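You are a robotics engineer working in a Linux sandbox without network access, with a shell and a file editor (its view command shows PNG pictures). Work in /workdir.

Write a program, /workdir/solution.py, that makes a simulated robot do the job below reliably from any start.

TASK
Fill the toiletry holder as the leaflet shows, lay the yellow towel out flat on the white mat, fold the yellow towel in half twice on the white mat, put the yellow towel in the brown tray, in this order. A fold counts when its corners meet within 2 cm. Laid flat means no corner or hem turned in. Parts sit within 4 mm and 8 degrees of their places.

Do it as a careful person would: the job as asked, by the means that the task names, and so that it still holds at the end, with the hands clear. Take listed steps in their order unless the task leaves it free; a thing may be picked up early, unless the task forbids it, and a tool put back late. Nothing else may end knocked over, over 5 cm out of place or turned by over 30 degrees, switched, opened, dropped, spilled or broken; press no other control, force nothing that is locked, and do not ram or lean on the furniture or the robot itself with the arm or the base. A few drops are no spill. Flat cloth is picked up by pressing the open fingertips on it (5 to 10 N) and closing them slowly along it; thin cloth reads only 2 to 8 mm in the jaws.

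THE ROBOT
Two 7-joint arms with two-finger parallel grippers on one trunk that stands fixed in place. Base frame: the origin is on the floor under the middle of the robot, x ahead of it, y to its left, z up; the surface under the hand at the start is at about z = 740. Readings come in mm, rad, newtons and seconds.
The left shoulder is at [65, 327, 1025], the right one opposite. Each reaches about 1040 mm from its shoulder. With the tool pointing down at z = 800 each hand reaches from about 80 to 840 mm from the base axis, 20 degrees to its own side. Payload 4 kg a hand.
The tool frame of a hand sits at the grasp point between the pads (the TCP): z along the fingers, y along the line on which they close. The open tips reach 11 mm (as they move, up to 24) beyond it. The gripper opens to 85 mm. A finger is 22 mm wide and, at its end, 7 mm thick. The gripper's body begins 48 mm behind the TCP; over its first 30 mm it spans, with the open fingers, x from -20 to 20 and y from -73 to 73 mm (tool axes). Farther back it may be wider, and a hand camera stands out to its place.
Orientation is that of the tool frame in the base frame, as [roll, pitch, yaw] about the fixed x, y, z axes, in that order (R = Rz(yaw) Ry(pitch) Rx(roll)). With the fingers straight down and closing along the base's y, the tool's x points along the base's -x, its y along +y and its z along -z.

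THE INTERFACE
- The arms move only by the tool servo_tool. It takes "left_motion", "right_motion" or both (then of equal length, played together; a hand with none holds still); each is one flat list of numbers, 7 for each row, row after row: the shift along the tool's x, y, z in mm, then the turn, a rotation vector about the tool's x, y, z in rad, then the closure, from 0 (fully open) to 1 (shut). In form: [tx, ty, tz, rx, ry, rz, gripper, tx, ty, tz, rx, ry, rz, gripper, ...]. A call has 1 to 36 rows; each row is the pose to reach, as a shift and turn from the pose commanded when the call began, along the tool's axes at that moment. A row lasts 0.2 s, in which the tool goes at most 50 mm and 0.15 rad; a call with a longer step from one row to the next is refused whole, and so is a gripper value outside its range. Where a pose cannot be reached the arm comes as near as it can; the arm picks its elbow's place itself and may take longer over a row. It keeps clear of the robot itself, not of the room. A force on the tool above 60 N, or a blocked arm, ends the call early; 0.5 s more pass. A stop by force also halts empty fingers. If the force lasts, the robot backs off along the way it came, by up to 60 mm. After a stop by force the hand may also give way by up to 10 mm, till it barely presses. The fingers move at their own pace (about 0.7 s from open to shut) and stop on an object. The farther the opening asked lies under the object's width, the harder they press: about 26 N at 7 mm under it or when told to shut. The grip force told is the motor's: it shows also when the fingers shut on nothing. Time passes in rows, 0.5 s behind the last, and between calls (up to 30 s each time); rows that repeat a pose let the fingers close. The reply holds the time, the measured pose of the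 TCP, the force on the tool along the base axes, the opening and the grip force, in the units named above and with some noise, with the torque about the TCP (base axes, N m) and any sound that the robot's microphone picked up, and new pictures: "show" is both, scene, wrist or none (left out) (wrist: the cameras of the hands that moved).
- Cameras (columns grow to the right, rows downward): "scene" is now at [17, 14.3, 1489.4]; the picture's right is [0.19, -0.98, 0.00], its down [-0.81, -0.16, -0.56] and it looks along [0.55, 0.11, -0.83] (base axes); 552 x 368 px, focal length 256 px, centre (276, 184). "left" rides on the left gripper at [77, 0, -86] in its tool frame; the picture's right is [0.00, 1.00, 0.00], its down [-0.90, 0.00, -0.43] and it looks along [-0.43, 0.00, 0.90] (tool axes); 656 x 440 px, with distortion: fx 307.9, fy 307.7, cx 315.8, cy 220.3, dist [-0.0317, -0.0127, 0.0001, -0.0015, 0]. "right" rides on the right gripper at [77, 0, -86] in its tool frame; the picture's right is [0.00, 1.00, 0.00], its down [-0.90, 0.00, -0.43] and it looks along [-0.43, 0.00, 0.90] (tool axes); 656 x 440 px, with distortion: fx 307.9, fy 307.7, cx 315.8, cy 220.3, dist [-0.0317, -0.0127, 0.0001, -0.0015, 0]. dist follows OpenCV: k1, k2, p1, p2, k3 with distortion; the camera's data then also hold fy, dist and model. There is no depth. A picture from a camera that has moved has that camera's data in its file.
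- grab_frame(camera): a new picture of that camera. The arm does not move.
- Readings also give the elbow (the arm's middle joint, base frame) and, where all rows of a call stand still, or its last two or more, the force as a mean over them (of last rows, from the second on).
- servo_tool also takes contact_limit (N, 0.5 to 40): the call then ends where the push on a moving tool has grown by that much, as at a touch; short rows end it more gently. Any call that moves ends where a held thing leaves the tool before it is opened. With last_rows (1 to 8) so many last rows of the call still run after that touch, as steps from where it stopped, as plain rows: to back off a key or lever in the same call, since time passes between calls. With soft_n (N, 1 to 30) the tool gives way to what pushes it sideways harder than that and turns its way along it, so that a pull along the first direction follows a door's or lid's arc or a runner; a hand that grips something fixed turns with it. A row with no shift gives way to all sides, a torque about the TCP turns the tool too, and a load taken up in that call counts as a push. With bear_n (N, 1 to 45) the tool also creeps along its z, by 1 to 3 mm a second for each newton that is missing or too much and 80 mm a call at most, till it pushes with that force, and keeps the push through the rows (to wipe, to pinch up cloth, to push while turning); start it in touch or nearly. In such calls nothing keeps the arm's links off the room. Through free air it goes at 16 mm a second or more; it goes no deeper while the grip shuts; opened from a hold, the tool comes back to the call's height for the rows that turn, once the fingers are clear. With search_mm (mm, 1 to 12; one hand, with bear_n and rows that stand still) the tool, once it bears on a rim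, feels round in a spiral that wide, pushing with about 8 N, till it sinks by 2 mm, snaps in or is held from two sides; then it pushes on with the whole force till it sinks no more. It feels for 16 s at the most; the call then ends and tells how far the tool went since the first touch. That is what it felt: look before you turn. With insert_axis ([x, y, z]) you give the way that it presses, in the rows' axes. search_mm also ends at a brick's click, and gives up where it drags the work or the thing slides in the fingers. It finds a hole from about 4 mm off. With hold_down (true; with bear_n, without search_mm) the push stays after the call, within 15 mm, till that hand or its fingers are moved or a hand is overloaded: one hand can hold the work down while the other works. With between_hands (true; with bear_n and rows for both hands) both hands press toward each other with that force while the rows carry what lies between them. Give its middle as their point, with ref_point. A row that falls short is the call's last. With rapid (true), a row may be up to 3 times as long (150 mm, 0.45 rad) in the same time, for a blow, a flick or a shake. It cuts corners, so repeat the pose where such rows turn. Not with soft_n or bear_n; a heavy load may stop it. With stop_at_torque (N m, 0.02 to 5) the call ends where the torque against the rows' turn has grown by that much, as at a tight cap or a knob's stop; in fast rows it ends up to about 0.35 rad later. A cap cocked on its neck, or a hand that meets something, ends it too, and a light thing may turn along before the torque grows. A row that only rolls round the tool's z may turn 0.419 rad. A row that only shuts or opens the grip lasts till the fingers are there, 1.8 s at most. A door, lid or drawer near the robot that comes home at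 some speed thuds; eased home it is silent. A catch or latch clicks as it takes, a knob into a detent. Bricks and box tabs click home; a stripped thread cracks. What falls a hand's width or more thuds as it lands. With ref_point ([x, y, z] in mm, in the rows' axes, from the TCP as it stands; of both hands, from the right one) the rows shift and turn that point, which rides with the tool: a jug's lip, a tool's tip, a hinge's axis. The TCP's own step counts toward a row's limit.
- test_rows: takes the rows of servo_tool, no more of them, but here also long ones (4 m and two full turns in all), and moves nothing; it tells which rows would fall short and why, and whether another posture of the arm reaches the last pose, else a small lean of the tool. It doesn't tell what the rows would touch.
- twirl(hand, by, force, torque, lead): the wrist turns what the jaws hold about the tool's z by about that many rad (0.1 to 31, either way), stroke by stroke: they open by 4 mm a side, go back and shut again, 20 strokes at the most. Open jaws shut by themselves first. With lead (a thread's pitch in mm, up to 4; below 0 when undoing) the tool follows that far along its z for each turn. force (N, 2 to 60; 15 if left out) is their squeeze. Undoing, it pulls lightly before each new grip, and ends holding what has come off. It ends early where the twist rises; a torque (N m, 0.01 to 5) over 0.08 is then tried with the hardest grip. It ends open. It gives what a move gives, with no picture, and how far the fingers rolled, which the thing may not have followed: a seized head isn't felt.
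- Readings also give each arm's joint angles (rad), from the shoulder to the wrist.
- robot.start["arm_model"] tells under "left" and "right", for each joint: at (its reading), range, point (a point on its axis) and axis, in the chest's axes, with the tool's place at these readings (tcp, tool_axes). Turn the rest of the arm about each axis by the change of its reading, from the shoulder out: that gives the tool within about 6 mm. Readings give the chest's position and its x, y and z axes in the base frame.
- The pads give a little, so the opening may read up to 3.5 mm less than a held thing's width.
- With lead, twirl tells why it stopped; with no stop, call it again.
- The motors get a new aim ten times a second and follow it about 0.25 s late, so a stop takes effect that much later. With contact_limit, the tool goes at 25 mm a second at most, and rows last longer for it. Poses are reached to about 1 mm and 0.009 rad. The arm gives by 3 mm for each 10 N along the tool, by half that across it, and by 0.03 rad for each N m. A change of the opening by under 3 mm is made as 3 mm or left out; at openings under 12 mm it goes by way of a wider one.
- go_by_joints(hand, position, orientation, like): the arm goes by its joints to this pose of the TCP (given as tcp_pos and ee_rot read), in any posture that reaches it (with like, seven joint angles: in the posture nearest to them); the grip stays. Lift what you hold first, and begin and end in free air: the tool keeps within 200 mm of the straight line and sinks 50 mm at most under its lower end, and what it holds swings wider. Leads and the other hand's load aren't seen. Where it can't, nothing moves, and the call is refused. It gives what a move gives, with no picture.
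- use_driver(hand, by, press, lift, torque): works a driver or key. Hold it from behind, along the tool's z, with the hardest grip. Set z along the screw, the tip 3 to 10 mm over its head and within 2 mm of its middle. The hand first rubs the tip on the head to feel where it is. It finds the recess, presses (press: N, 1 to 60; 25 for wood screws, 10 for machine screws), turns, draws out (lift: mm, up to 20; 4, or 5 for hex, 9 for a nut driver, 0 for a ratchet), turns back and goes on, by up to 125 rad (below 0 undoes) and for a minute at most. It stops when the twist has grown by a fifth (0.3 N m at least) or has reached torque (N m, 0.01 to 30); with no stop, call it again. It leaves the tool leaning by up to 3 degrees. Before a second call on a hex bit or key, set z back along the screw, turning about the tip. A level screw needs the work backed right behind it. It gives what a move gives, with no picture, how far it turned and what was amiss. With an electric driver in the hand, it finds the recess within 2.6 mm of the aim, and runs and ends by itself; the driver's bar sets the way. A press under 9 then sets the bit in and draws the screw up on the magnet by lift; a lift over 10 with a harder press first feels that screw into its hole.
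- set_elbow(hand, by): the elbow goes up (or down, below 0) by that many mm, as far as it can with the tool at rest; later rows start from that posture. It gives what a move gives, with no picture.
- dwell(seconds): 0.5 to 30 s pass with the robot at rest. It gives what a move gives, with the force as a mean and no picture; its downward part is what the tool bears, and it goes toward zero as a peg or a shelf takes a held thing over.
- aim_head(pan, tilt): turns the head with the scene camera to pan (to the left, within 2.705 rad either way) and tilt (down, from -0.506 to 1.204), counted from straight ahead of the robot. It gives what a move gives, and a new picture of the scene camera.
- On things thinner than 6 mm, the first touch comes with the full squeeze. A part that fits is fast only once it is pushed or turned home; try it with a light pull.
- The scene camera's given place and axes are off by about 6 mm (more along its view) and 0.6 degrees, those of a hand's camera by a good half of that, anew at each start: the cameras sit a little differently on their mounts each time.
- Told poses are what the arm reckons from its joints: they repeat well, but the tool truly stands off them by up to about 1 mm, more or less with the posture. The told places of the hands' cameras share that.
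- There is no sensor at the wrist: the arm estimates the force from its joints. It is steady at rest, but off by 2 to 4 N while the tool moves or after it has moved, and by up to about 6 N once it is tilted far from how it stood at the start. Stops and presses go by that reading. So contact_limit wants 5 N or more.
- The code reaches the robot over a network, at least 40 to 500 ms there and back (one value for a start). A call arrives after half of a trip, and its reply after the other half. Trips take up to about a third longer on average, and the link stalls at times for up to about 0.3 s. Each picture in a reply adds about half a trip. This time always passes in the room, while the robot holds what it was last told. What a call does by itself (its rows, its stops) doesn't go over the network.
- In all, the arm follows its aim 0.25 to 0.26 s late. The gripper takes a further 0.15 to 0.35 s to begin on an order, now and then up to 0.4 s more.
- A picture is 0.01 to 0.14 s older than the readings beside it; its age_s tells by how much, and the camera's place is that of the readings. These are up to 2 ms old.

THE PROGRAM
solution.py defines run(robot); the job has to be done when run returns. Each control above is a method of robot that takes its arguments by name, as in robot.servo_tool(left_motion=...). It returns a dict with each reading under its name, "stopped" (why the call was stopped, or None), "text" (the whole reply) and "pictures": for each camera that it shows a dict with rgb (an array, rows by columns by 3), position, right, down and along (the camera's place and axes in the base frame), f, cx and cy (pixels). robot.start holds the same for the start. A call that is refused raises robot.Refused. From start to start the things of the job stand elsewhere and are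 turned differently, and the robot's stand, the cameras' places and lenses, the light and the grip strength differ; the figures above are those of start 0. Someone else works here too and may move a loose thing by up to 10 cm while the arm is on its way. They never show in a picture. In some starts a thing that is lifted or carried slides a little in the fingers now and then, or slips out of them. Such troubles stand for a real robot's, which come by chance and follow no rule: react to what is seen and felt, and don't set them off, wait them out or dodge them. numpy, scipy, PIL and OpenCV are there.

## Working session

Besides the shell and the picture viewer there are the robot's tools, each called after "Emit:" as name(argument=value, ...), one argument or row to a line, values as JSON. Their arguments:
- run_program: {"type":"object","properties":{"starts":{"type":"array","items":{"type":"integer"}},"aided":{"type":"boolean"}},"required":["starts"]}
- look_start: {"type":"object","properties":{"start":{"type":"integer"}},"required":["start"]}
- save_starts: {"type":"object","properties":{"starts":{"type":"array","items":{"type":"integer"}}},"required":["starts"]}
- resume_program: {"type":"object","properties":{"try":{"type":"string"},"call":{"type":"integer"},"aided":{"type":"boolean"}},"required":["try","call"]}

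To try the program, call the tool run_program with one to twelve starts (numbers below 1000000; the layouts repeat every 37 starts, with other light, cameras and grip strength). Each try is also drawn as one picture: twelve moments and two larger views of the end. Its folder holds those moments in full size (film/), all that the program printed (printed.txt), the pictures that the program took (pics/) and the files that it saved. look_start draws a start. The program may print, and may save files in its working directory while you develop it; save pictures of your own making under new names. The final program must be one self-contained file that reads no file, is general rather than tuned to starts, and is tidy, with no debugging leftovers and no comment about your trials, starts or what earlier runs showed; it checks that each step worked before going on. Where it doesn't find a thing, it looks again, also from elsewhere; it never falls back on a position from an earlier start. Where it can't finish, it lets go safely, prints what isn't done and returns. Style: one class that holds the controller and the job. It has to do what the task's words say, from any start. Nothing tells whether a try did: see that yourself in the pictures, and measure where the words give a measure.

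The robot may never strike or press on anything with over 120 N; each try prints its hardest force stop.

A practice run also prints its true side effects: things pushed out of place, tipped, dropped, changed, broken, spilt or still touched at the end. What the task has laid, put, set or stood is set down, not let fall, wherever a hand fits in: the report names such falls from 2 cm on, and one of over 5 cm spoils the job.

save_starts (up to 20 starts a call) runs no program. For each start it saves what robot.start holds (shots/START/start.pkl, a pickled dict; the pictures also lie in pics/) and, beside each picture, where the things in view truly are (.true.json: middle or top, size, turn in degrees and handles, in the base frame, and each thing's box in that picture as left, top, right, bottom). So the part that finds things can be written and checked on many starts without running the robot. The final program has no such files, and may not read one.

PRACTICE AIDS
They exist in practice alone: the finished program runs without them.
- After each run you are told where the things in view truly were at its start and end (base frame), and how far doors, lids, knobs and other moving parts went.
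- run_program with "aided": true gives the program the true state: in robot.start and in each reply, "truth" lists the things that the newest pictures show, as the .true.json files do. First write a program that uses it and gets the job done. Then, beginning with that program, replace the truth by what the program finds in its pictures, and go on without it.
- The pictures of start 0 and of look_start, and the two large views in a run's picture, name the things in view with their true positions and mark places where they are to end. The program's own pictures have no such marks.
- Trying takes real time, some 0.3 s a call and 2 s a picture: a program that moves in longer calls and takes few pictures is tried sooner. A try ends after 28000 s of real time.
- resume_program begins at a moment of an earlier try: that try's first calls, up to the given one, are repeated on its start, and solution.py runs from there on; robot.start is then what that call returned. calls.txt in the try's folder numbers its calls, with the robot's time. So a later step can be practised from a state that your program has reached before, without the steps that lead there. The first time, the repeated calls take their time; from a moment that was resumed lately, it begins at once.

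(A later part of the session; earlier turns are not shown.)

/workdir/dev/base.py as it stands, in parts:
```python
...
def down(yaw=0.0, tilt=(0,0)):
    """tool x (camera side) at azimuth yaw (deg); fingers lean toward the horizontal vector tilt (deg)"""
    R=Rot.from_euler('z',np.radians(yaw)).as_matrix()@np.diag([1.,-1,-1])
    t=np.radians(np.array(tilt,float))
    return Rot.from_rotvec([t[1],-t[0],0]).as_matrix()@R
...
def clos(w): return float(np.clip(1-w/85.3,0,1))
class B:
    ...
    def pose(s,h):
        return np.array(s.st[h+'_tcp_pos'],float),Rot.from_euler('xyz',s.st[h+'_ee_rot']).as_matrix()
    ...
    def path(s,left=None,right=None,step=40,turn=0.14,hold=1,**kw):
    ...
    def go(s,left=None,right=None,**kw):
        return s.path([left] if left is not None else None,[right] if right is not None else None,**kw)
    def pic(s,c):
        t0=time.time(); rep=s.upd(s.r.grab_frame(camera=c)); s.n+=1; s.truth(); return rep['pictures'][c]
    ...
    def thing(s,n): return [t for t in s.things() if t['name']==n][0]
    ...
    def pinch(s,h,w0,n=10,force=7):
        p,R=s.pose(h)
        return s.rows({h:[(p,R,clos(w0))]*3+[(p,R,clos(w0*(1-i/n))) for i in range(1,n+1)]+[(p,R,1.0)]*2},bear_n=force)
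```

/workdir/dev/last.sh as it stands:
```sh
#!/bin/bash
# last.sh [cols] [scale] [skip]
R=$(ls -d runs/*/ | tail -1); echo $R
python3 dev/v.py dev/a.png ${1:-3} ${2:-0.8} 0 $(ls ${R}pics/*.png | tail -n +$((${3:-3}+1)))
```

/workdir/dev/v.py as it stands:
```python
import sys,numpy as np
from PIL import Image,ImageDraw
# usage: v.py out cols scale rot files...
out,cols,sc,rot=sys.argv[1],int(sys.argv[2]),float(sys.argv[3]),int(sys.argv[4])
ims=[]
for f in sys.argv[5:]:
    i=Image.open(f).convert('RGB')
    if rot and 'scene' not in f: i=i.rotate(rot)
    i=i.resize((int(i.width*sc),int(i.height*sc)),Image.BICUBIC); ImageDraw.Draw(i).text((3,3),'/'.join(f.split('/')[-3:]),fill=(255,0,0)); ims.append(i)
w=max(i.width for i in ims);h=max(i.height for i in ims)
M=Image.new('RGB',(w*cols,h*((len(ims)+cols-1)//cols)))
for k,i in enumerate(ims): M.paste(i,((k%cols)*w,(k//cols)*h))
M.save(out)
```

Emit:
resume_program(
  try="runs/005_start0",
  call=2,
  aided=true,
)

```text
start 0: the program ran to its end; ended at 53 s after 17 calls; force stops 1, the hardest at 60 N; side effects: bath towel is still touched; picture: runs/007_start0/film.png
truly, at the start (base frame, mm): toiletry holder middle [435.0, 549.0, 754.0], turned -17.0 degrees; orange hair wash bottle middle [586.0, 602.0, 783.0], turned -42.0 degrees; green hair balm bottle middle [634.0, 525.0, 783.0], turned -119.0 degrees; blue shower gel bottle middle [673.0, 648.0, 783.0], turned 15.0 degrees; purple hand cream bottle middle [402.0, 429.0, 783.0], turned 156.0 degrees; red bath foam bottle middle [633.0, 399.0, 783.0], turned 165.0 degrees; pink soap bar middle [487.0, 404.0, 762.0], turned -100.0 degrees; yellow towel middle [440.0, -202.0, 752.0], its own corners [[359.0, -99.0, 743.0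], [433.0, -375.0, 745.0], [514.0, -292.0, 743.0], [450.0, -35.0, 761.0]], 46% lying open; white mat top [530.0, 150.0, 742.0], turned -90.0 degrees; brown tray top [666.0, -171.0, 745.0], turned -71.0 degrees; brown tray middle [666.0, -171.0, 752.0], turned -71.0 degrees
truly, at the end (base frame, mm): toiletry holder middle [435.0, 549.0, 754.0], turned -17.0 degrees; orange hair wash bottle middle [586.0, 602.0, 783.0], turned -42.0 degrees; green hair balm bottle middle [634.0, 525.0, 783.0], turned -119.0 degrees; blue shower gel bottle middle [673.0, 648.0, 783.0], turned 15.0 degrees; purple hand cream bottle middle [402.0, 429.0, 783.0], turned 156.0 degrees; red bath foam bottle middle [633.0, 399.0, 783.0], turned 165.0 degrees; pink soap bar middle [487.0, 404.0, 762.0], turned -100.0 degrees; yellow towel middle [502.0, 9.0, 783.0], its own corners [[470.0, 135.0, 745.0], [458.0, -147.0, 746.0], [454.0, -55.0, 775.0], [560.0, 88.0, 914.0]], 31% lying open; white mat top [530.0, 150.0, 742.0], turned -90.0 degrees; brown tray top [666.0, -171.0, 745.0], turned -71.0 degrees; brown tray middle [666.0, -171.0, 752.0], turned -71.0 degrees; toiletry leaflet middle [912.0, 329.0, 873.0], turned -74.0 degrees
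05.2] q[0.6, 1.2, -0.4, 0.5, 0.4, 1.4, -0.6] F[-0.5, -0.9, -1.0] w6.1 gf13.6 None 37.1 17.2
6    TOWEL [515.0, 9.0, 757.0] [[471.0, 122.0, 745.0], [449.0, -151.0, 748.0], [464.0, -55.0, 789.0], [605.0, 122.0, 816.0]] 0.39 816.0
yaw -4.607286100801531
7 rows l p[475.1, 149.1, 907.5] q[0.1, 0.5, -0.4, 1.7, 0.2, 1.0, -0.9] F[-0.1, 0.8, -0.5] w56.3 gf0.0 None 40.2 13.8
    > left hand out of reach, approached as far as the arm can: row 10 (row 10: the arm would meet the other arm; short by 12.0 mm and 0.07 rad)
8    TOWEL [514.0, 9.0, 757.0] [[471.0, 122.0, 745.0], [449.0, -151.0, 748.0], [458.0, -52.0, 782.0], [605.0, 122.0, 816.0]] 0.39 816.0
9 rows l p[482.6, 107.8, 772.0] q[0.3, 0.8, -0.3, 1.8, 0.4, 0.6, -1.1] F[-2.2, 8.8, 11.5] w50.5 gf0.0 None 42.6 8.9
10 rows l p[482.5, 107.8, 776.8] q[0.3, 0.8, -0.3, 1.8, 0.3, 0.6, -1.1] F[-2.7, 7.7, 7.0] w0.0 gf19.4 None 46.5 18.7
11    TOWEL [515.0, 8.0, 756.0] [[471.0, 122.0, 745.0], [449.0, -151.0, 748.0], [458.0, -52.0, 782.0], [609.0, 115.0, 811.0]] 0.39 811.0
12 rows l p[480.9, 104.9, 816.0] q[0.3, 0.7, -0.3, 1.7, 0.3, 0.7, -1.0] F[-2.4, 8.6, 0.3] w0.0 gf19.3 | r p[601.8, 111.4, 838.3] q[0.6, 1.2, -0.4, 0.5, 0.4, 1.4, -0.6] F[2.6, -10.4, -1.9] w5.2 gf25.5 None 48.8 9.6
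    > left hand out of reach, approached as far as the arm can: row 2 (row 2: the arm would meet the other arm; short by 6.0 mm and 0.0 rad)
13    TOWEL [519.0, 10.0, 763.0] [[472.0, 125.0, 745.0], [452.0, -148.0, 748.0], [462.0, -50.0, 780.0], [609.0, 113.0, 848.0]] 0.39 848.0
14 rows l p[457.8, 137.1, 891.3] q[0.2, 0.5, -0.4, 1.8, 0.3, 0.8, -1.0] F[-0.8, -0.8, 0.0] w0.0 gf18.8 | r p[552.3, 86.7, 905.3] q[0.6, 1.0, -0.5, 0.7, 0.4, 1.5, -0.7] F[-0.2, 1.7, -1.1] w5.2 gf25.9 stopped in row 11 (left hand): the force on the tool passed its limit at 60 N (the readings are from after the stop); the commanded pose is now the measured one 52.1 11.8
    > stops so far: 1, the hardest at 60 N
    > stopped in row 11 (left hand): the force on the tool passed its limit at 60 N (the readings are from after the stop); the commanded pose is now the measured one
15    TOWEL [502.0, 9.0, 783.0] [[470.0, 135.0, 745.0], [458.0, -147.0, 746.0], [454.0, -55.0, 775.0], [560.0, 88.0, 914.0]] 0.31 914.0
16    TOWEL [502.0, 9.0, 783.0] [[470.0, 135.0, 745.0], [458.0, -147.0, 746.0], [454.0, -55.0, 775.0], [560.0, 88.0, 914.0]] 0.31 914.0
17    TOWEL [502.0, 9.0, 783.0] [[470.0, 135.0, 745.0], [458.0, -147.0, 746.0], [454.0, -55.0, 775.0], [560.0, 88.0, 914.0]] 0.31 914.0
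```

```bash
cd /workdir; dev/last.sh 3 0.8 1; cat $(ls -d runs/*/ | tail -1)printed.txt | head -12 | cut -c1-250
```

```text
runs/007_start0/
1    TOWEL [440.0, -202.0, 752.0] [[359.0, -99.0, 743.0], [433.0, -375.0, 745.0], [514.0, -292.0, 743.0], [450.0, -35.0, 761.0]] 0.46 773.0
2 rows r p[462.4, -53.3, 798.7] q[0.3, 0.8, -0.5, 1.7, 0.5, 0.8, -0.8] F[0.5, 1.0, -1.4] w50.5 gf0.1 None 28.9 4.4
3 rows r p[461.5, -53.0, 768.8] q[0.3, 0.8, -0.4, 1.7, 0.5, 0.7, -0.8] F[0.3, 0.0, 0.6] w50.5 gf0.1 None 30.1 2.7
4 rows r p[463.3, -53.3, 769.7] q[0.3, 0.8, -0.4, 1.7, 0.5, 0.7, -0.8] F[-0.1, 0.1, 6.8] w7.2 gf16.3 None 33.9 16.2
5 rows r p[598.3, 120.7, 805.2] q[0.6, 1.2, -0.4, 0.5, 0.4, 1.4, -0.6] F[-0.5, -0.9, -1.0] w6.1 gf13.6 None 37.1 17.2
6    TOWEL [515.0, 9.0, 757.0] [[471.0, 122.0, 745.0], [449.0, -151.0, 748.0], [464.0, -55.0, 789.0], [605.0, 122.0, 816.0]] 0.39 816.0
yaw -4.607286100801531
7 rows l p[475.1, 149.1, 907.5] q[0.1, 0.5, -0.4, 1.7, 0.2, 1.0, -0.9] F[-0.1, 0.8, -0.5] w56.3 gf0.0 None 40.2 13.8
    > left hand out of reach, approached as far as the arm can: row 10 (row 10: the arm would meet the other arm; short by 12.0 mm and 0.07 rad)
8    TOWEL [514.0, 9.0, 757.0] [[471.0, 122.0, 745.0], [449.0, -151.0, 748.0], [458.0, -52.0, 782.0], [605.0, 122.0, 816.0]] 0.39 816.0
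9 rows l p[482.6, 107.8, 772.0] q[0.3, 0.8, -0.3, 1.8, 0.4, 0.6, -1.1] F[-2.2, 8.8, 11.5] w50.5 gf0.0 None 42.6 8.9
10 rows l p[482.5, 107.8, 776.8] q[0.3, 0.8, -0.3, 1.8, 0.3, 0.6, -1.1] F[-2.7, 7.7, 7.0] w0.0 gf19.4 None 46.5 18.7
```

View /workdir/dev/a.png

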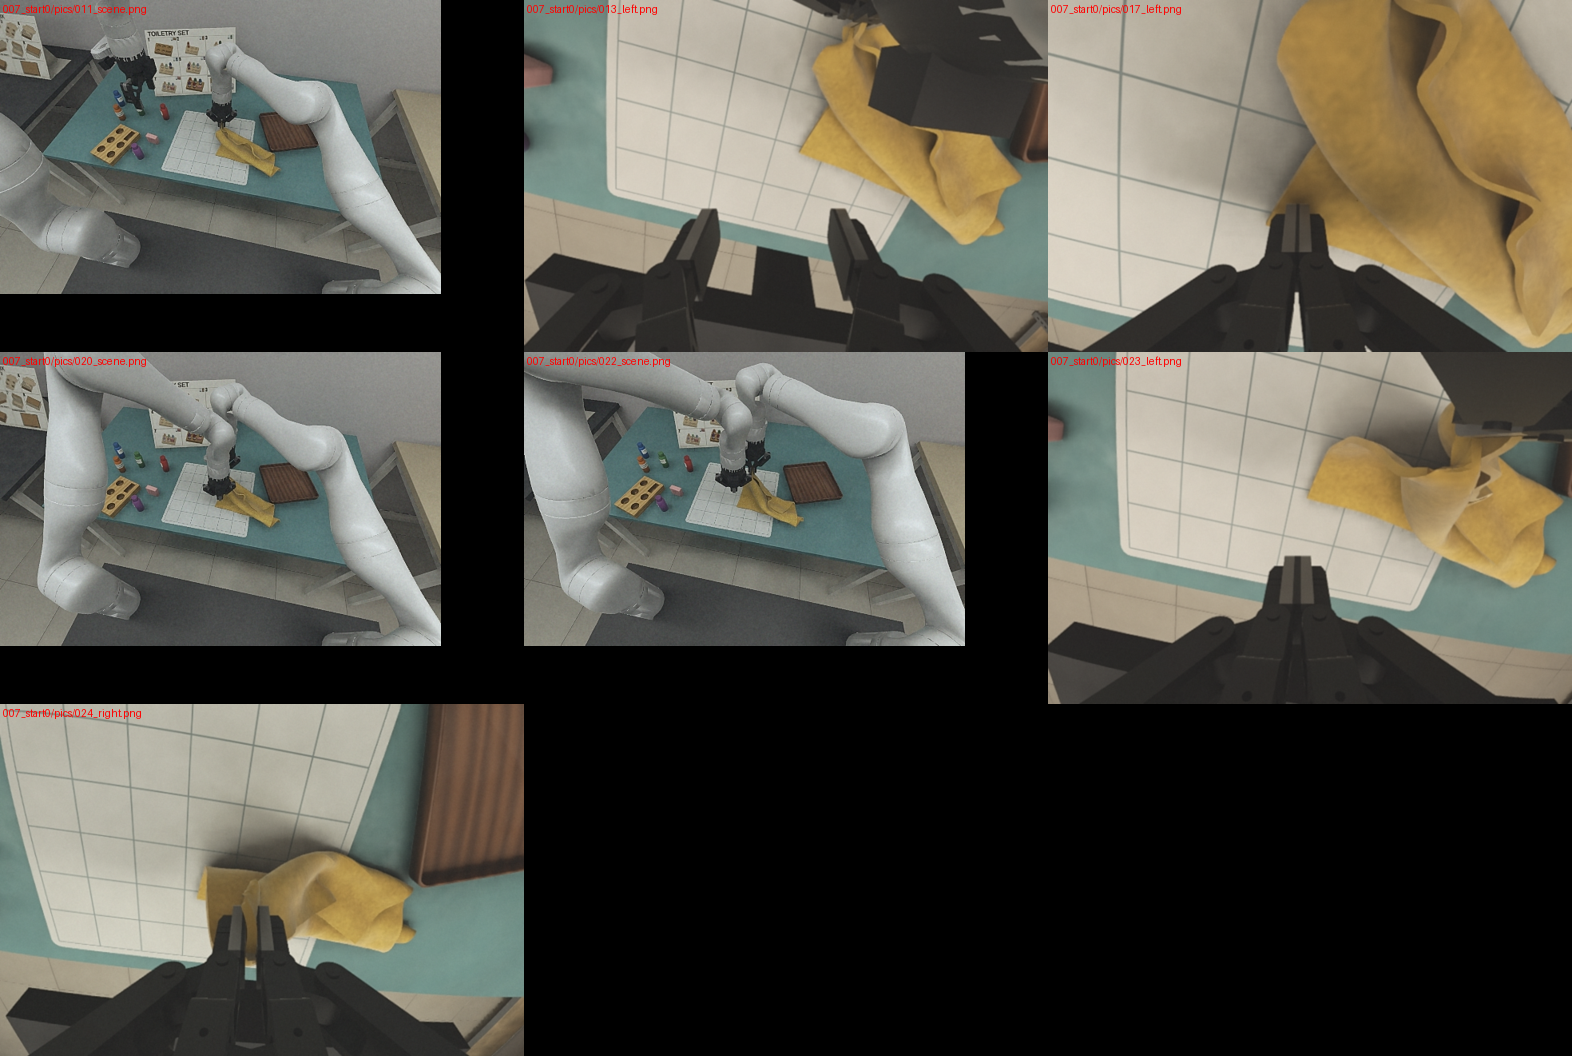

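```bash
cd /workdir; cat dev/base.py > solution.py; cat >> solution.py <<'E'
def run(robot):
    b=B(robot)
    b.pic('scene')
    T=b.thing('yellow towel'); C=np.array(T['own_corners'])
    A,D=C[0],C[3]
    b.path(left=[([D[0]+12,D[1]-18,830],down(10),clos(50)),([D[0]+12,D[1]-18,768],)])
    b.pinch('left',50,n=4)
    b.path(left=[([D[0]+20,D[1],830],),([D[0]+80,D[1]+110,940],down(45))],step=30)
    b.pic('scene')
    T=b.thing('yellow towel'); C=np.array(T['own_corners']); A,Bc=C[0],C[1]
    u=(Bc-A)[:2]; u/=np.linalg.norm(u); v=np.array([-u[1],u[0]]); d=(u+v)/2**.5
    yaw=np.degrees(np.arctan2(d[1],d[0]))-90; print('yaw',yaw)
    yaw=max(yaw,-125)
    P=A[:2]+18*d
    b.go(right=([P[0],P[1],860],down(yaw),clos(50)))
    b.pic('right')
    b.go(right=([P[0],P[1],768],))
    b.pinch('right',50,n=4)
    b.pic('right')
    if b.st['right_gripper_width']<1: return
    pl=b.pose('left')[0]
    b.path(right=[([P[0],P[1],850],),([560,30,1080],down(-90))],left=[(pl,),([560,260,1080],down(90))],step=30,hold=3)
    b.pic('scene')
    b.go(left=([560,275,1080],),right=([560,20,1080],),step=10,hold=3)
    b.pic('scene');b.pic('right')
E
```

```text
(no output)
```

Emit:
resume_program(
  try="runs/005_start0",
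  call=2,
  aided=true,
)

```text
start 0: the program ran to its end; ended at 50 s after 10 calls; force stops 0; side effects: bath towel is still touched; picture: runs/008_start0/film.png
truly, at the start (base frame, mm): toiletry holder middle [435.0, 549.0, 754.0], turned -17.0 degrees; orange hair wash bottle middle [586.0, 602.0, 783.0], turned -42.0 degrees; green hair balm bottle middle [634.0, 525.0, 783.0], turned -119.0 degrees; blue shower gel bottle middle [673.0, 648.0, 783.0], turned 15.0 degrees; purple hand cream bottle middle [402.0, 429.0, 783.0], turned 156.0 degrees; red bath foam bottle middle [633.0, 399.0, 783.0], turned 165.0 degrees; pink soap bar middle [487.0, 404.0, 762.0], turned -100.0 degrees; yellow towel middle [440.0, -202.0, 752.0], its own corners [[359.0, -99.0, 743.0], [433.0, -375.0, 745.0], [514.0, -292.0, 743.0], [450.0, -35.0, 761.0]], 46% lying open; white mat top [530.0, 150.0, 742.0], turned -90.0 degrees; brown tray top [666.0, -171.0, 745.0], turned -71.0 degrees; brown tray middle [666.0, -171.0, 752.0], turned -71.0 degrees
truly, at the end (base frame, mm): toiletry holder middle [435.0, 549.0, 754.0], turned -17.0 degrees; orange hair wash bottle middle [586.0, 602.0, 783.0], turned -42.0 degrees; green hair balm bottle middle [634.0, 525.0, 783.0], turned -119.0 degrees; blue shower gel bottle middle [673.0, 648.0, 783.0], turned 15.0 degrees; purple hand cream bottle middle [402.0, 429.0, 783.0], turned 156.0 degrees; red bath foam bottle middle [633.0, 399.0, 783.0], turned 165.0 degrees; pink soap bar middle [487.0, 404.0, 762.0], turned -100.0 degrees; yellow towel middle [492.0, 8.0, 781.0], its own corners [[461.0, 137.0, 745.0], [439.0, -147.0, 747.0], [453.0, -85.0, 772.0], [528.0, 80.0, 926.0]], 32% lying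 open; white mat top [530.0, 150.0, 742.0], turned -90.0 degrees; brown tray top [666.0, -171.0, 745.0], turned -71.0 degrees; brown tray middle [666.0, -171.0, 752.0], turned -71.0 degrees
1    TOWEL [440.0, -202.0, 752.0] [[359.0, -99.0, 743.0], [433.0, -375.0, 745.0], [514.0, -292.0, 743.0], [450.0, -35.0, 761.0]] 0.46 773.0
2 rows l p[462.9, -53.8, 769.3] q[0.5, 0.9, -0.4, 1.4, 0.4, 0.9, -1.2] F[0.7, -1.6, 1.5] w50.5 gf0.6 None 29.3 5.9
3 rows l p[463.8, -56.1, 768.6] q[0.5, 0.9, -0.4, 1.4, 0.4, 0.9, -1.2] F[0.7, -3.5, 6.9] w8.1 gf14.1 None 38.4 35.1
4 rows l p[529.6, 75.2, 936.1] q[0.3, 0.7, -0.3, 1.3, 0.2, 1.2, -1.4] F[-0.7, -1.5, 0.2] w4.3 gf5.7 None 41.2 11.0
5    TOWEL [491.0, 6.0, 782.0] [[461.0, 137.0, 745.0], [439.0, -147.0, 747.0], [453.0, -86.0, 773.0], [523.0, 70.0, 931.0]] 0.32 941.0
yaw -139.42955929897764
6 rows r p[469.6, 6.6, 907.2] q[0.6, 0.6, -0.1, 1.5, 0.1, 1.0, -2.8] F[-5.5, -15.7, 2.9] w58.0 gf0.1 None 44.4 11.7
    > right hand out of reach, approached as far as the arm can: row 10 (row 10: the arm would meet the other arm; short by 7.0 mm and 0.017 rad)
7    TOWEL [492.0, 8.0, 782.0] [[461.0, 137.0, 745.0], [439.0, -147.0, 747.0], [453.0, -85.0, 772.0], [527.0, 81.0, 927.0]] 0.32 937.0
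8 rows r p[468.3, 8.6, 905.5] q[0.6, 0.6, -0.1, 1.5, 0.1, 1.0, -2.8] F[-4.6, -14.6, 4.2] w49.9 gf0.1 None 46.2 6.2
    > right hand out of reach, approached as far as the arm can: row 1 (row 1: the arm would meet the other arm; short by 33.0 mm and 0.0 rad)
9 rows r p[467.8, 9.5, 901.0] q[0.6, 0.6, -0.1, 1.5, 0.1, 1.0, -2.8] F[-6.9, -12.4, 5.5] w0.0 gf20.2 None 49.8 13.7
10    TOWEL [492.0, 8.0, 781.0] [[461.0, 137.0, 745.0], [439.0, -147.0, 747.0], [453.0, -85.0, 772.0], [528.0, 80.0, 926.0]] 0.32 937.0
```

```bash
cd /workdir; dev/last.sh 3 0.8 2; cat $(ls -d runs/*/ | tail -1)printed.txt | head -5 | cut -c1-250
```

```text
runs/008_start0/
1    TOWEL [440.0, -202.0, 752.0] [[359.0, -99.0, 743.0], [433.0, -375.0, 745.0], [514.0, -292.0, 743.0], [450.0, -35.0, 761.0]] 0.46 773.0
2 rows l p[462.9, -53.8, 769.3] q[0.5, 0.9, -0.4, 1.4, 0.4, 0.9, -1.2] F[0.7, -1.6, 1.5] w50.5 gf0.6 None 29.3 5.9
3 rows l p[463.8, -56.1, 768.6] q[0.5, 0.9, -0.4, 1.4, 0.4, 0.9, -1.2] F[0.7, -3.5, 6.9] w8.1 gf14.1 None 38.4 35.1
4 rows l p[529.6, 75.2, 936.1] q[0.3, 0.7, -0.3, 1.3, 0.2, 1.2, -1.4] F[-0.7, -1.5, 0.2] w4.3 gf5.7 None 41.2 11.0
5    TOWEL [491.0, 6.0, 782.0] [[461.0, 137.0, 745.0], [439.0, -147.0, 747.0], [453.0, -86.0, 773.0], [523.0, 70.0, 931.0]] 0.32 941.0
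```

View /workdir/dev/a.png

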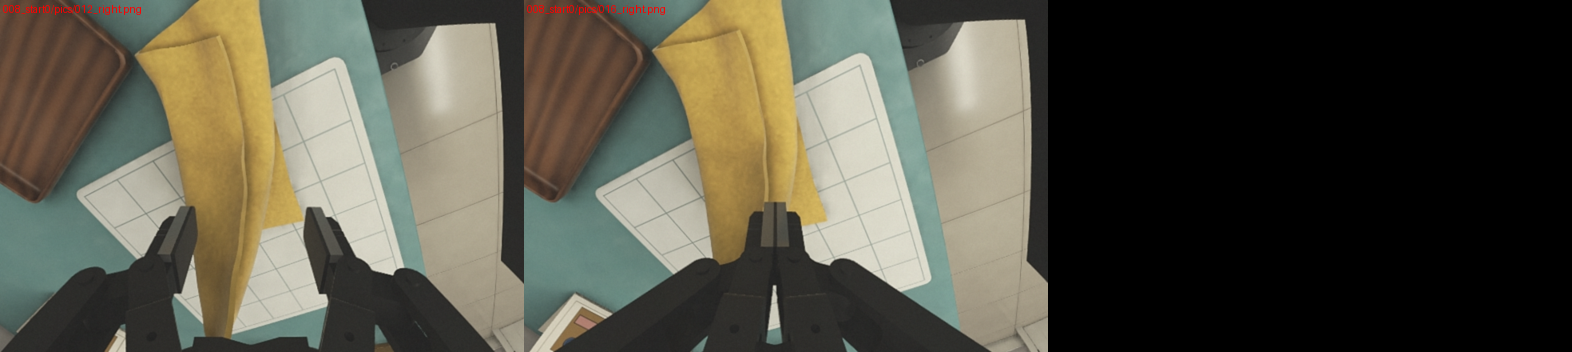

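```bash
cd /workdir; cat >> dev/base.py <<'E'
def at(tipxyz,R,g=None,ext=24):
    p=np.array(tipxyz,float)-ext*R[:,2]
    return (p,R) if g is None else (p,R,g)
E
cat dev/base.py > solution.py; cat >> solution.py <<'E'
def run(robot):
    b=B(robot)
    pl=b.pose('left')[0]
    b.go(left=at([pl[0],pl[1],765],down(15,(-28,-18))),step=30)
    b.pic('scene')
    T=b.thing('yellow towel'); C=np.array(T['own_corners']); A,Bc=C[0],C[1]
    u=(Bc-A)[:2]; u/=np.linalg.norm(u); v=np.array([-u[1],u[0]]); d=(u+v)/2**.5
    yaw=np.degrees(np.arctan2(d[1],d[0]))-90; print('yaw',yaw)
    yaw=max(yaw,-125)
    P=A[:2]+18*d
    b.go(right=([P[0],P[1],860],down(yaw),clos(50)))
    b.pic('right')
    b.go(right=([P[0],P[1],766],))
    b.pinch('right',50,n=4)
    b.pic('right')
    if b.st['right_gripper_width']<1: return
    b.path(right=[([P[0],P[1]-20,850],),([450,-80,1000],down(-100)),([600,30,1090],down(-90))],left=[at([pl[0]+30,pl[1]+50,850],down(25,(-25,-18))),([520,110,1000],down(60,(-10,-10))),([600,260,1090],down(90))],step=30,hold=3)
    b.pic('scene')
    b.go(left=([600,275,1090],),right=([600,20,1090],),step=10,hold=3)
    b.pic('scene');b.pic('right')
E
```

```text
(no output)
```

Emit:
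resume_program(
  try="runs/008_start0",
  call=5,
  aided=true,
)

```text
start 0: the program ran to its end; ended at 49 s after 7 calls; force stops 0; side effects: bath towel is still touched; picture: runs/009_start0/film.png
truly, at the start (base frame, mm): toiletry holder middle [435.0, 549.0, 754.0], turned -17.0 degrees; orange hair wash bottle middle [586.0, 602.0, 783.0], turned -42.0 degrees; green hair balm bottle middle [634.0, 525.0, 783.0], turned -119.0 degrees; blue shower gel bottle middle [673.0, 648.0, 783.0], turned 15.0 degrees; purple hand cream bottle middle [402.0, 429.0, 783.0], turned 156.0 degrees; red bath foam bottle middle [633.0, 399.0, 783.0], turned 165.0 degrees; pink soap bar middle [487.0, 404.0, 762.0], turned -100.0 degrees; yellow towel middle [440.0, -202.0, 752.0], its own corners [[359.0, -99.0, 743.0], [433.0, -375.0, 745.0], [514.0, -292.0, 743.0], [450.0, -35.0, 761.0]], 46% lying open; white mat top [530.0, 150.0, 742.0], turned -90.0 degrees; brown tray top [666.0, -171.0, 745.0], turned -71.0 degrees; brown tray middle [666.0, -171.0, 752.0], turned -71.0 degrees
truly, at the end (base frame, mm): toiletry holder middle [435.0, 549.0, 754.0], turned -17.0 degrees; orange hair wash bottle middle [586.0, 602.0, 783.0], turned -42.0 degrees; green hair balm bottle middle [634.0, 525.0, 783.0], turned -119.0 degrees; blue shower gel bottle middle [673.0, 648.0, 783.0], turned 15.0 degrees; purple hand cream bottle middle [402.0, 429.0, 783.0], turned 156.0 degrees; red bath foam bottle middle [633.0, 399.0, 783.0], turned 165.0 degrees; pink soap bar middle [487.0, 404.0, 762.0], turned -100.0 degrees; yellow towel middle [433.0, -177.0, 752.0], its own corners [[332.0, -82.0, 743.0], [432.0, -348.0, 745.0], [508.0,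 -276.0, 744.0], [464.0, -49.0, 778.0]], 47% lying open; white mat top [530.0, 150.0, 742.0], turned -90.0 degrees; brown tray top [666.0, -171.0, 745.0], turned -71.0 degrees; brown tray middle [666.0, -171.0, 752.0], turned -71.0 degrees
1 rows l p[473.8, -46.9, 779.5] q[0.2, 1.2, -0.7, 1.1, 0.1, 1.2, -0.9] F[-0.8, 0.1, -2.1] w4.9 gf5.7 None 40.4 8.4
2    TOWEL [441.0, -188.0, 753.0] [[355.0, -93.0, 743.0], [432.0, -362.0, 744.0], [508.0, -277.0, 743.0], [464.0, -49.0, 778.0]] 0.43 788.0
yaw -119.0264765708934
3 rows r p[371.1, -101.9, 859.2] q[0.5, 0.4, -0.1, 2.0, 0.1, 0.7, -2.8] F[-1.1, 0.3, -1.7] w49.9 gf0.0 None 43.4 11.7
4    TOWEL [441.0, -188.0, 753.0] [[355.0, -93.0, 743.0], [432.0, -362.0, 744.0], [508.0, -277.0, 743.0], [464.0, -49.0, 778.0]] 0.43 788.0
5 rows r p[371.8, -100.7, 768.5] q[0.6, 0.6, 0.0, 2.1, 0.0, 0.4, -2.7] F[-0.5, -1.2, 5.8] w50.5 gf1.7 None 45.4 8.5
6 rows r p[373.0, -101.3, 771.3] q[0.6, 0.6, 0.0, 2.1, 0.0, 0.4, -2.7] F[2.6, -1.2, 6.7] w0.0 gf20.8 None 49.0 21.9
7    TOWEL [433.0, -177.0, 752.0] [[332.0, -82.0, 743.0], [432.0, -348.0, 745.0], [508.0, -276.0, 744.0], [464.0, -49.0, 778.0]] 0.47 788.0
```

```bash
cd /workdir; dev/last.sh 3 0.8 1; cat $(ls -d runs/*/ | tail -1)printed.txt | head -5 | cut -c1-250
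```

```text
runs/009_start0/
1 rows l p[473.8, -46.9, 779.5] q[0.2, 1.2, -0.7, 1.1, 0.1, 1.2, -0.9] F[-0.8, 0.1, -2.1] w4.9 gf5.7 None 40.4 8.4
2    TOWEL [441.0, -188.0, 753.0] [[355.0, -93.0, 743.0], [432.0, -362.0, 744.0], [508.0, -277.0, 743.0], [464.0, -49.0, 778.0]] 0.43 788.0
yaw -119.0264765708934
3 rows r p[371.1, -101.9, 859.2] q[0.5, 0.4, -0.1, 2.0, 0.1, 0.7, -2.8] F[-1.1, 0.3, -1.7] w49.9 gf0.0 None 43.4 11.7
4    TOWEL [441.0, -188.0, 753.0] [[355.0, -93.0, 743.0], [432.0, -362.0, 744.0], [508.0, -277.0, 743.0], [464.0, -49.0, 778.0]] 0.43 788.0
```

View /workdir/dev/a.png

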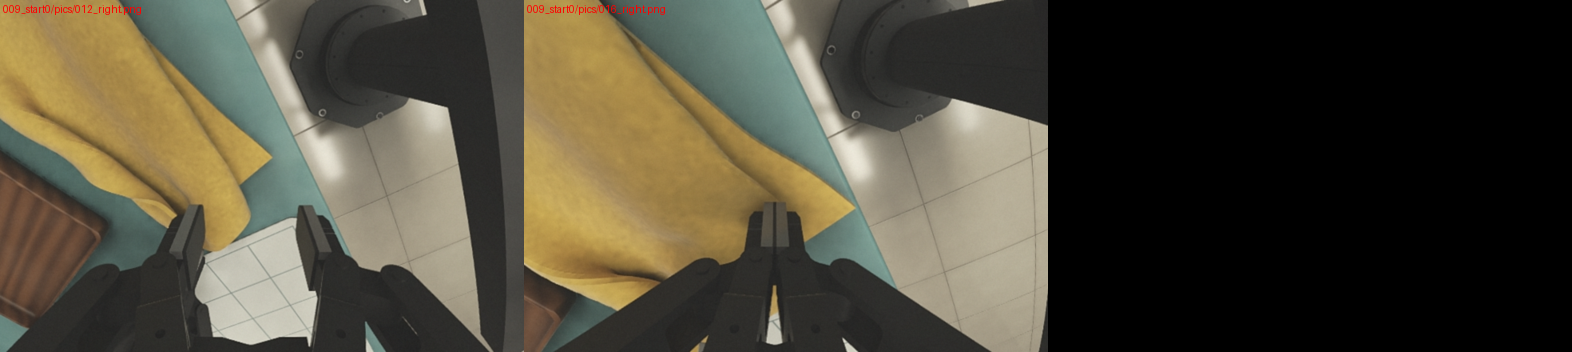

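```bash
cd /workdir; cat dev/base.py > solution.py; cat >> solution.py <<'E'
def run(robot):
    b=B(robot)
    pl=b.pose('left')[0]+24*b.pose('left')[1][:,2]
    b.pic('scene')
    T=b.thing('yellow towel'); C=np.array(T['own_corners']); A,Bc=C[0],C[1]
    u=(Bc-A)[:2]; u/=np.linalg.norm(u); v=np.array([-u[1],u[0]]); d=(u+v)/2**.5
    yaw=np.degrees(np.arctan2(v[1],v[0])); print('yaw',yaw)
    P=A[:2]+30*u+8*v
    b.path(right=[([P[0]-30,P[1]-30,900],down(yaw),clos(40)),([P[0],P[1],800],),([P[0],P[1],768],)])
    b.pic('right')
    b.pinch('right',40,n=5)
    b.pic('right')
    if b.st['right_gripper_width']<1: return
    b.path(right=[([P[0],P[1]-20,850],),([450,-80,1000],down(55)),([600,30,1090],down(90))],left=[at([pl[0]+30,pl[1]+50,850],down(25,(-25,-18))),([540,120,1000],down(60,(-10,-10))),([600,260,1090],down(90))],step=30,hold=3)
    b.pic('scene')
    b.go(left=([600,270,1090],),right=([600,30,1090],),step=10,hold=3)
    b.pic('scene');b.pic('right')
E
```

```text
(no output)
```

Emit:
resume_program(
  try="runs/009_start0",
  call=6,
  aided=true,
)

```text
start 0: the program ran to its end; ended at 62 s after 10 calls; force stops 0; side effects: bath towel is still touched; picture: runs/010_start0/film.png
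truly, at the start (base frame, mm): toiletry holder middle [435.0, 549.0, 754.0], turned -17.0 degrees; orange hair wash bottle middle [586.0, 602.0, 783.0], turned -42.0 degrees; green hair balm bottle middle [634.0, 525.0, 783.0], turned -119.0 degrees; blue shower gel bottle middle [673.0, 648.0, 783.0], turned 15.0 degrees; purple hand cream bottle middle [402.0, 429.0, 783.0], turned 156.0 degrees; red bath foam bottle middle [633.0, 399.0, 783.0], turned 165.0 degrees; pink soap bar middle [487.0, 404.0, 762.0], turned -100.0 degrees; yellow towel middle [440.0, -202.0, 752.0], its own corners [[359.0, -99.0, 743.0], [433.0, -375.0, 745.0], [514.0, -292.0, 743.0], [450.0, -35.0, 761.0]], 46% lying open; white mat top [530.0, 150.0, 742.0], turned -90.0 degrees; brown tray top [666.0, -171.0, 745.0], turned -71.0 degrees; brown tray middle [666.0, -171.0, 752.0], turned -71.0 degrees
truly, at the end (base frame, mm): toiletry holder middle [435.0, 549.0, 754.0], turned -17.0 degrees; orange hair wash bottle middle [586.0, 602.0, 783.0], turned -42.0 degrees; green hair balm bottle middle [634.0, 525.0, 783.0], turned -119.0 degrees; blue shower gel bottle middle [673.0, 648.0, 783.0], turned 15.0 degrees; purple hand cream bottle middle [402.0, 429.0, 783.0], turned 156.0 degrees; red bath foam bottle middle [633.0, 399.0, 783.0], turned 165.0 degrees; pink soap bar middle [487.0, 404.0, 762.0], turned -100.0 degrees; yellow towel middle [607.0, 153.0, 951.0], its own corners [[577.0, 19.0, 1053.0], [607.0, 10.0, 813.0], [639.0, 260.0, 838.0], [598.0, 258.0, 1083.0]], 16% lying open; white mat top [530.0, 150.0, 742.0], turned -90.0 degrees; brown tray top [666.0, -171.0, 745.0], turned -71.0 degrees; brown tray middle [666.0, -171.0, 752.0], turned -71.0 degrees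; toiletry leaflet middle [912.0, 329.0, 873.0], turned -74.0 degrees
1    TOWEL [441.0, -188.0, 753.0] [[355.0, -93.0, 743.0], [432.0, -362.0, 744.0], [508.0, -277.0, 743.0], [464.0, -49.0, 778.0]] 0.43 788.0
yaw 15.97352342910661
2 rows r p[370.9, -119.7, 767.3] q[0.4, 0.7, -0.3, 2.1, 0.5, 0.5, -0.8] F[-0.8, 0.1, 0.3] w39.7 gf0.2 None 45.4 22.0
3    TOWEL [441.0, -188.0, 753.0] [[356.0, -93.0, 742.0], [432.0, -362.0, 744.0], [508.0, -277.0, 743.0], [464.0, -49.0, 778.0]] 0.43 788.0
4 rows r p[372.1, -119.0, 767.4] q[0.4, 0.7, -0.3, 2.1, 0.5, 0.5, -0.8] F[-0.3, -0.3, 6.4] w7.5 gf4.5 None 54.8 45.9
5    TOWEL [440.0, -184.0, 753.0] [[362.0, -107.0, 741.0], [428.0, -354.0, 744.0], [508.0, -277.0, 744.0], [464.0, -49.0, 778.0]] 0.43 788.0
6 rows l p[599.0, 261.9, 1088.4] q[-0.0, 0.6, -0.3, 0.9, 0.1, 1.6, -1.8] F[0.1, -3.7, 0.8] w4.3 gf5.5 | r p[589.1, 23.9, 1081.5] q[0.6, 1.0, -0.7, 0.1, 0.6, 2.0, 0.9] F[0.0, 1.8, -0.6] w4.3 gf25.7 None 59.9 23.3
    > right hand out of reach, approached as far as the arm can: row 17 (row 17: joint 6 at its end (1 is at the shoulder); short by 13.0 mm and 0.035 rad)
7    TOWEL [604.0, 149.0, 950.0] [[576.0, 17.0, 1052.0], [605.0, 6.0, 813.0], [649.0, 251.0, 837.0], [598.0, 254.0, 1083.0]] 0.15 1093.0
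8 rows l p[599.1, 265.3, 1088.5] q[-0.0, 0.6, -0.3, 0.9, 0.1, 1.6, -1.8] F[0.0, -4.1, -0.2] w4.3 gf5.0 | r p[589.8, 24.8, 1082.3] q[0.6, 1.0, -0.7, 0.0, 0.6, 2.1, 0.9] F[-0.7, 2.4, -1.4] w4.3 gf26.3 None 61.3 4.9
    > right hand out of reach, approached as far as the arm can: row 1 (row 1: joint 4, 6 at its end (1 is at the shoulder); short by 7.0 mm and 0.0 rad)
9    TOWEL [608.0, 153.0, 952.0] [[577.0, 19.0, 1053.0], [609.0, 9.0, 814.0], [635.0, 258.0, 838.0], [598.0, 258.0, 1083.0]] 0.16 1094.0
10    TOWEL [605.0, 152.0, 951.0] [[577.0, 19.0, 1052.0], [603.0, 10.0, 813.0], [646.0, 254.0, 838.0], [598.0, 258.0, 1083.0]] 0.14 1094.0
```

```bash
cd /workdir; dev/last.sh 3 0.8 1; cat $(ls -d runs/*/ | tail -1)printed.txt | head -5 | cut -c1-250
```

```text
runs/010_start0/
1    TOWEL [441.0, -188.0, 753.0] [[355.0, -93.0, 743.0], [432.0, -362.0, 744.0], [508.0, -277.0, 743.0], [464.0, -49.0, 778.0]] 0.43 788.0
yaw 15.97352342910661
2 rows r p[370.9, -119.7, 767.3] q[0.4, 0.7, -0.3, 2.1, 0.5, 0.5, -0.8] F[-0.8, 0.1, 0.3] w39.7 gf0.2 None 45.4 22.0
3    TOWEL [441.0, -188.0, 753.0] [[356.0, -93.0, 742.0], [432.0, -362.0, 744.0], [508.0, -277.0, 743.0], [464.0, -49.0, 778.0]] 0.43 788.0
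4 rows r p[372.1, -119.0, 767.4] q[0.4, 0.7, -0.3, 2.1, 0.5, 0.5, -0.8] F[-0.3, -0.3, 6.4] w7.5 gf4.5 None 54.8 45.9
```

View /workdir/dev/a.png

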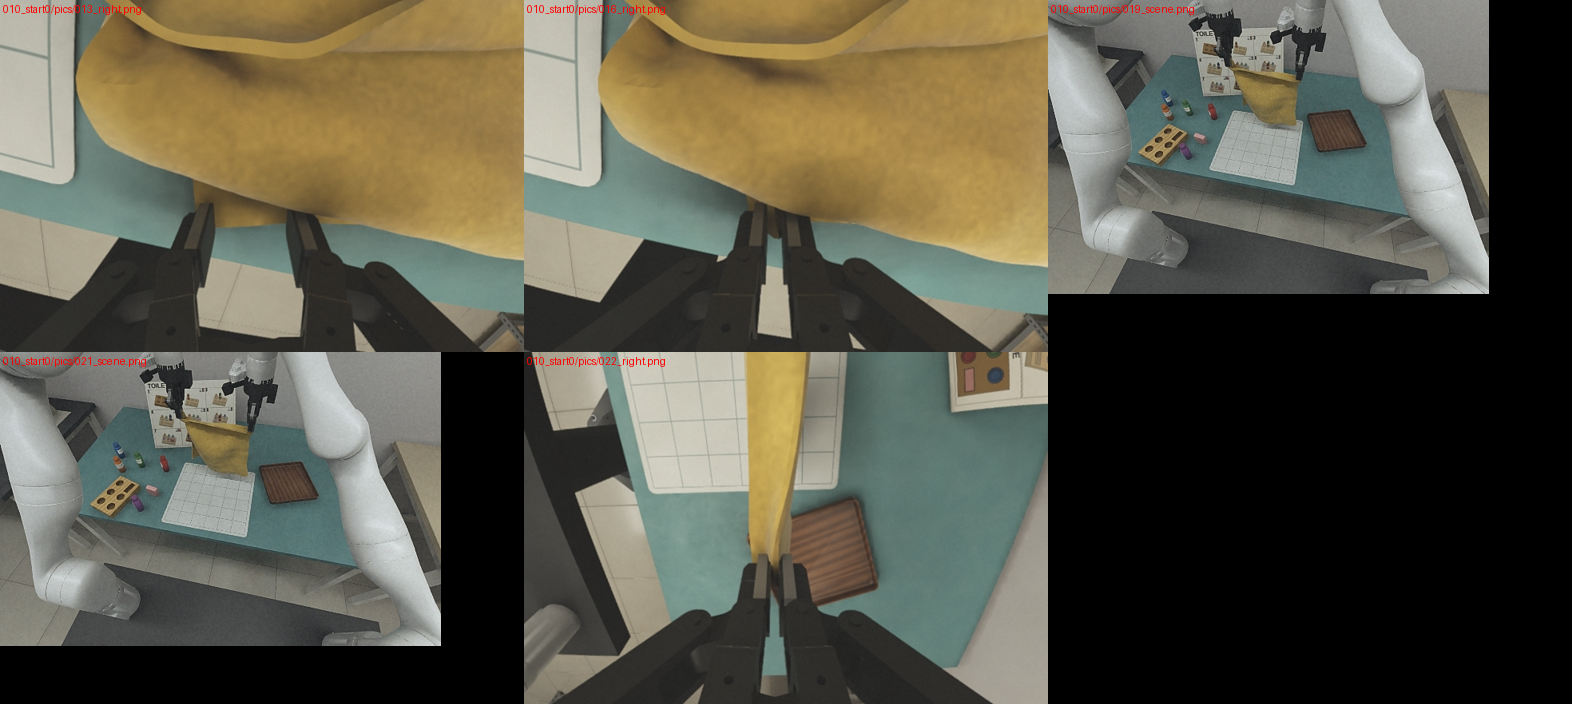

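```bash
cd /workdir; cat dev/base.py > solution.py; cat >> solution.py <<'E'
def run(robot):
    b=B(robot)
    b.g={'left':1.0,'right':1.0}
    def both(x,z,t,g=None,half=118,yc=150):
        return dict(left=at([x,yc+half,z],down(90,(t,0)),g),right=at([x,yc-half,z],down(90,(t,0)),g))
    W=[both(620,1040,20),both(700,1020,30),both(690,985,30),both(600,890,25),both(480,790,15),both(440,760,12),both(415,752,12)]
    b.path(left=[w['left'] for w in W],right=[w['right'] for w in W],step=30,hold=1)
    b.pic('scene')
    b.go(**both(415,752,12,clos(40)),hold=2)
    b.pic('right')
    b.go(**both(410,860,12))
    b.go(left=([450,480,1000],down(90)),right=([530,-30,1000],down(-0+90-90,(0,0))))
    b.pic('scene'); b.pic('right')
E
```

```text
(no output)
```

Emit:
resume_program(
  try="runs/010_start0",
  call=12,
  aided=true,
)

```text
start 0: the program ran to its end; ended at 74 s after 8 calls; force stops 0; side effects: none; picture: runs/011_start0/film.png
truly, at the start (base frame, mm): toiletry holder middle [435.0, 549.0, 754.0], turned -17.0 degrees; orange hair wash bottle middle [586.0, 602.0, 783.0], turned -42.0 degrees; green hair balm bottle middle [634.0, 525.0, 783.0], turned -119.0 degrees; blue shower gel bottle middle [673.0, 648.0, 783.0], turned 15.0 degrees; purple hand cream bottle middle [402.0, 429.0, 783.0], turned 156.0 degrees; red bath foam bottle middle [633.0, 399.0, 783.0], turned 165.0 degrees; pink soap bar middle [487.0, 404.0, 762.0], turned -100.0 degrees; yellow towel middle [440.0, -202.0, 752.0], its own corners [[359.0, -99.0, 743.0], [433.0, -375.0, 745.0], [514.0, -292.0, 743.0], [450.0, -35.0, 761.0]], 46% lying open; white mat top [530.0, 150.0, 742.0], turned -90.0 degrees; brown tray top [666.0, -171.0, 745.0],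 turned -71.0 degrees; brown tray middle [666.0, -171.0, 752.0], turned -71.0 degrees
truly, at the end (base frame, mm): toiletry holder middle [435.0, 549.0, 754.0], turned -17.0 degrees; orange hair wash bottle middle [586.0, 602.0, 783.0], turned -42.0 degrees; green hair balm bottle middle [634.0, 525.0, 783.0], turned -119.0 degrees; blue shower gel bottle middle [673.0, 648.0, 783.0], turned 15.0 degrees; purple hand cream bottle middle [402.0, 429.0, 783.0], turned 156.0 degrees; red bath foam bottle middle [633.0, 399.0, 783.0], turned 165.0 degrees; pink soap bar middle [487.0, 404.0, 762.0], turned -100.0 degrees; yellow towel middle [527.0, 151.0, 747.0], its own corners [[377.0, 34.0, 745.0], [660.0, 7.0, 745.0], [632.0, 139.0, 751.0], [385.0, 265.0, 764.0]], 79% lying open; white mat top [530.0, 150.0, 742.0], turned -90.0 degrees; brown tray top [666.0, -171.0, 745.0], turned -71.0 degrees; brown tray middle [666.0, -171.0, 752.0], turned -71.0 degrees
1 rows l p[410.6, 269.0, 774.9] q[0.3, 0.6, 0.1, 2.4, 0.4, 0.0, -2.2] F[1.3, -2.9, 2.8] w4.9 gf5.8 | r p[410.2, 29.1, 774.8] q[0.6, 0.8, -0.5, 1.8, 0.9, 0.7, -0.1] F[2.5, 1.8, -0.9] w4.1 gf26.3 None 65.6 26.1
2    TOWEL [528.0, 150.0, 748.0] [[404.0, 22.0, 745.0], [660.0, 7.0, 745.0], [634.0, 139.0, 751.0], [413.0, 262.0, 768.0]] 0.74 779.0
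3 rows l p[409.8, 269.1, 775.3] q[0.2, 0.5, 0.1, 2.4, 0.4, 0.0, -2.2] F[0.7, -0.2, 2.2] w39.7 gf0.0 | r p[409.9, 31.5, 775.4] q[0.6, 0.8, -0.5, 1.8, 0.9, 0.7, -0.1] F[0.9, -0.2, -1.9] w40.0 gf0.1 None 67.4 6.3
4    TOWEL [527.0, 151.0, 747.0] [[377.0, 34.0, 745.0], [660.0, 7.0, 745.0], [632.0, 139.0, 751.0], [396.0, 262.0, 767.0]] 0.78 775.0
5 rows l p[405.3, 268.2, 883.4] q[-0.1, 0.2, -0.3, 2.2, 0.3, 0.5, -2.0] F[0.5, 0.1, -0.2] w39.7 gf0.1 | r p[404.9, 33.4, 883.9] q[0.5, 0.6, -0.7, 1.7, 0.7, 0.9, 0.1] F[0.0, 0.6, -2.6] w40.0 gf0.0 None 69.3 5.4
6 rows l p[449.4, 480.2, 999.9] q[-0.6, 0.3, -0.3, 1.6, 0.1, 1.2, -1.3] F[1.0, -1.0, 1.4] w39.7 gf0.0 | r p[530.3, -31.3, 1000.1] q[0.4, 0.7, -0.4, 1.1, 0.2, 1.4, -0.7] F[0.8, -0.3, -0.3] w40.0 gf0.1 None 72.7 4.6
7    TOWEL [527.0, 151.0, 747.0] [[377.0, 34.0, 745.0], [660.0, 7.0, 745.0], [632.0, 139.0, 751.0], [385.0, 265.0, 764.0]] 0.79 771.0
8    TOWEL [527.0, 151.0, 747.0] [[377.0, 34.0, 745.0], [660.0, 7.0, 745.0], [632.0, 139.0, 751.0], [385.0, 265.0, 764.0]] 0.79 771.0
```

```bash
cd /workdir; dev/last.sh 2 1.0 0; cat $(ls -d runs/*/ | tail -1)calls.txt | tail -12 | cut -c1-250
```

```text
runs/011_start0/
9 45.7 s grab_frame
10 54.8 s servo_tool
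11 55.0 s grab_frame
12 59.9 s servo_tool
13 65.6 s servo_tool
14 65.9 s grab_frame
15 67.4 s servo_tool
16 67.6 s grab_frame
17 69.3 s servo_tool
18 72.7 s servo_tool
19 73.0 s grab_frame
20 73.3 s grab_frame
```

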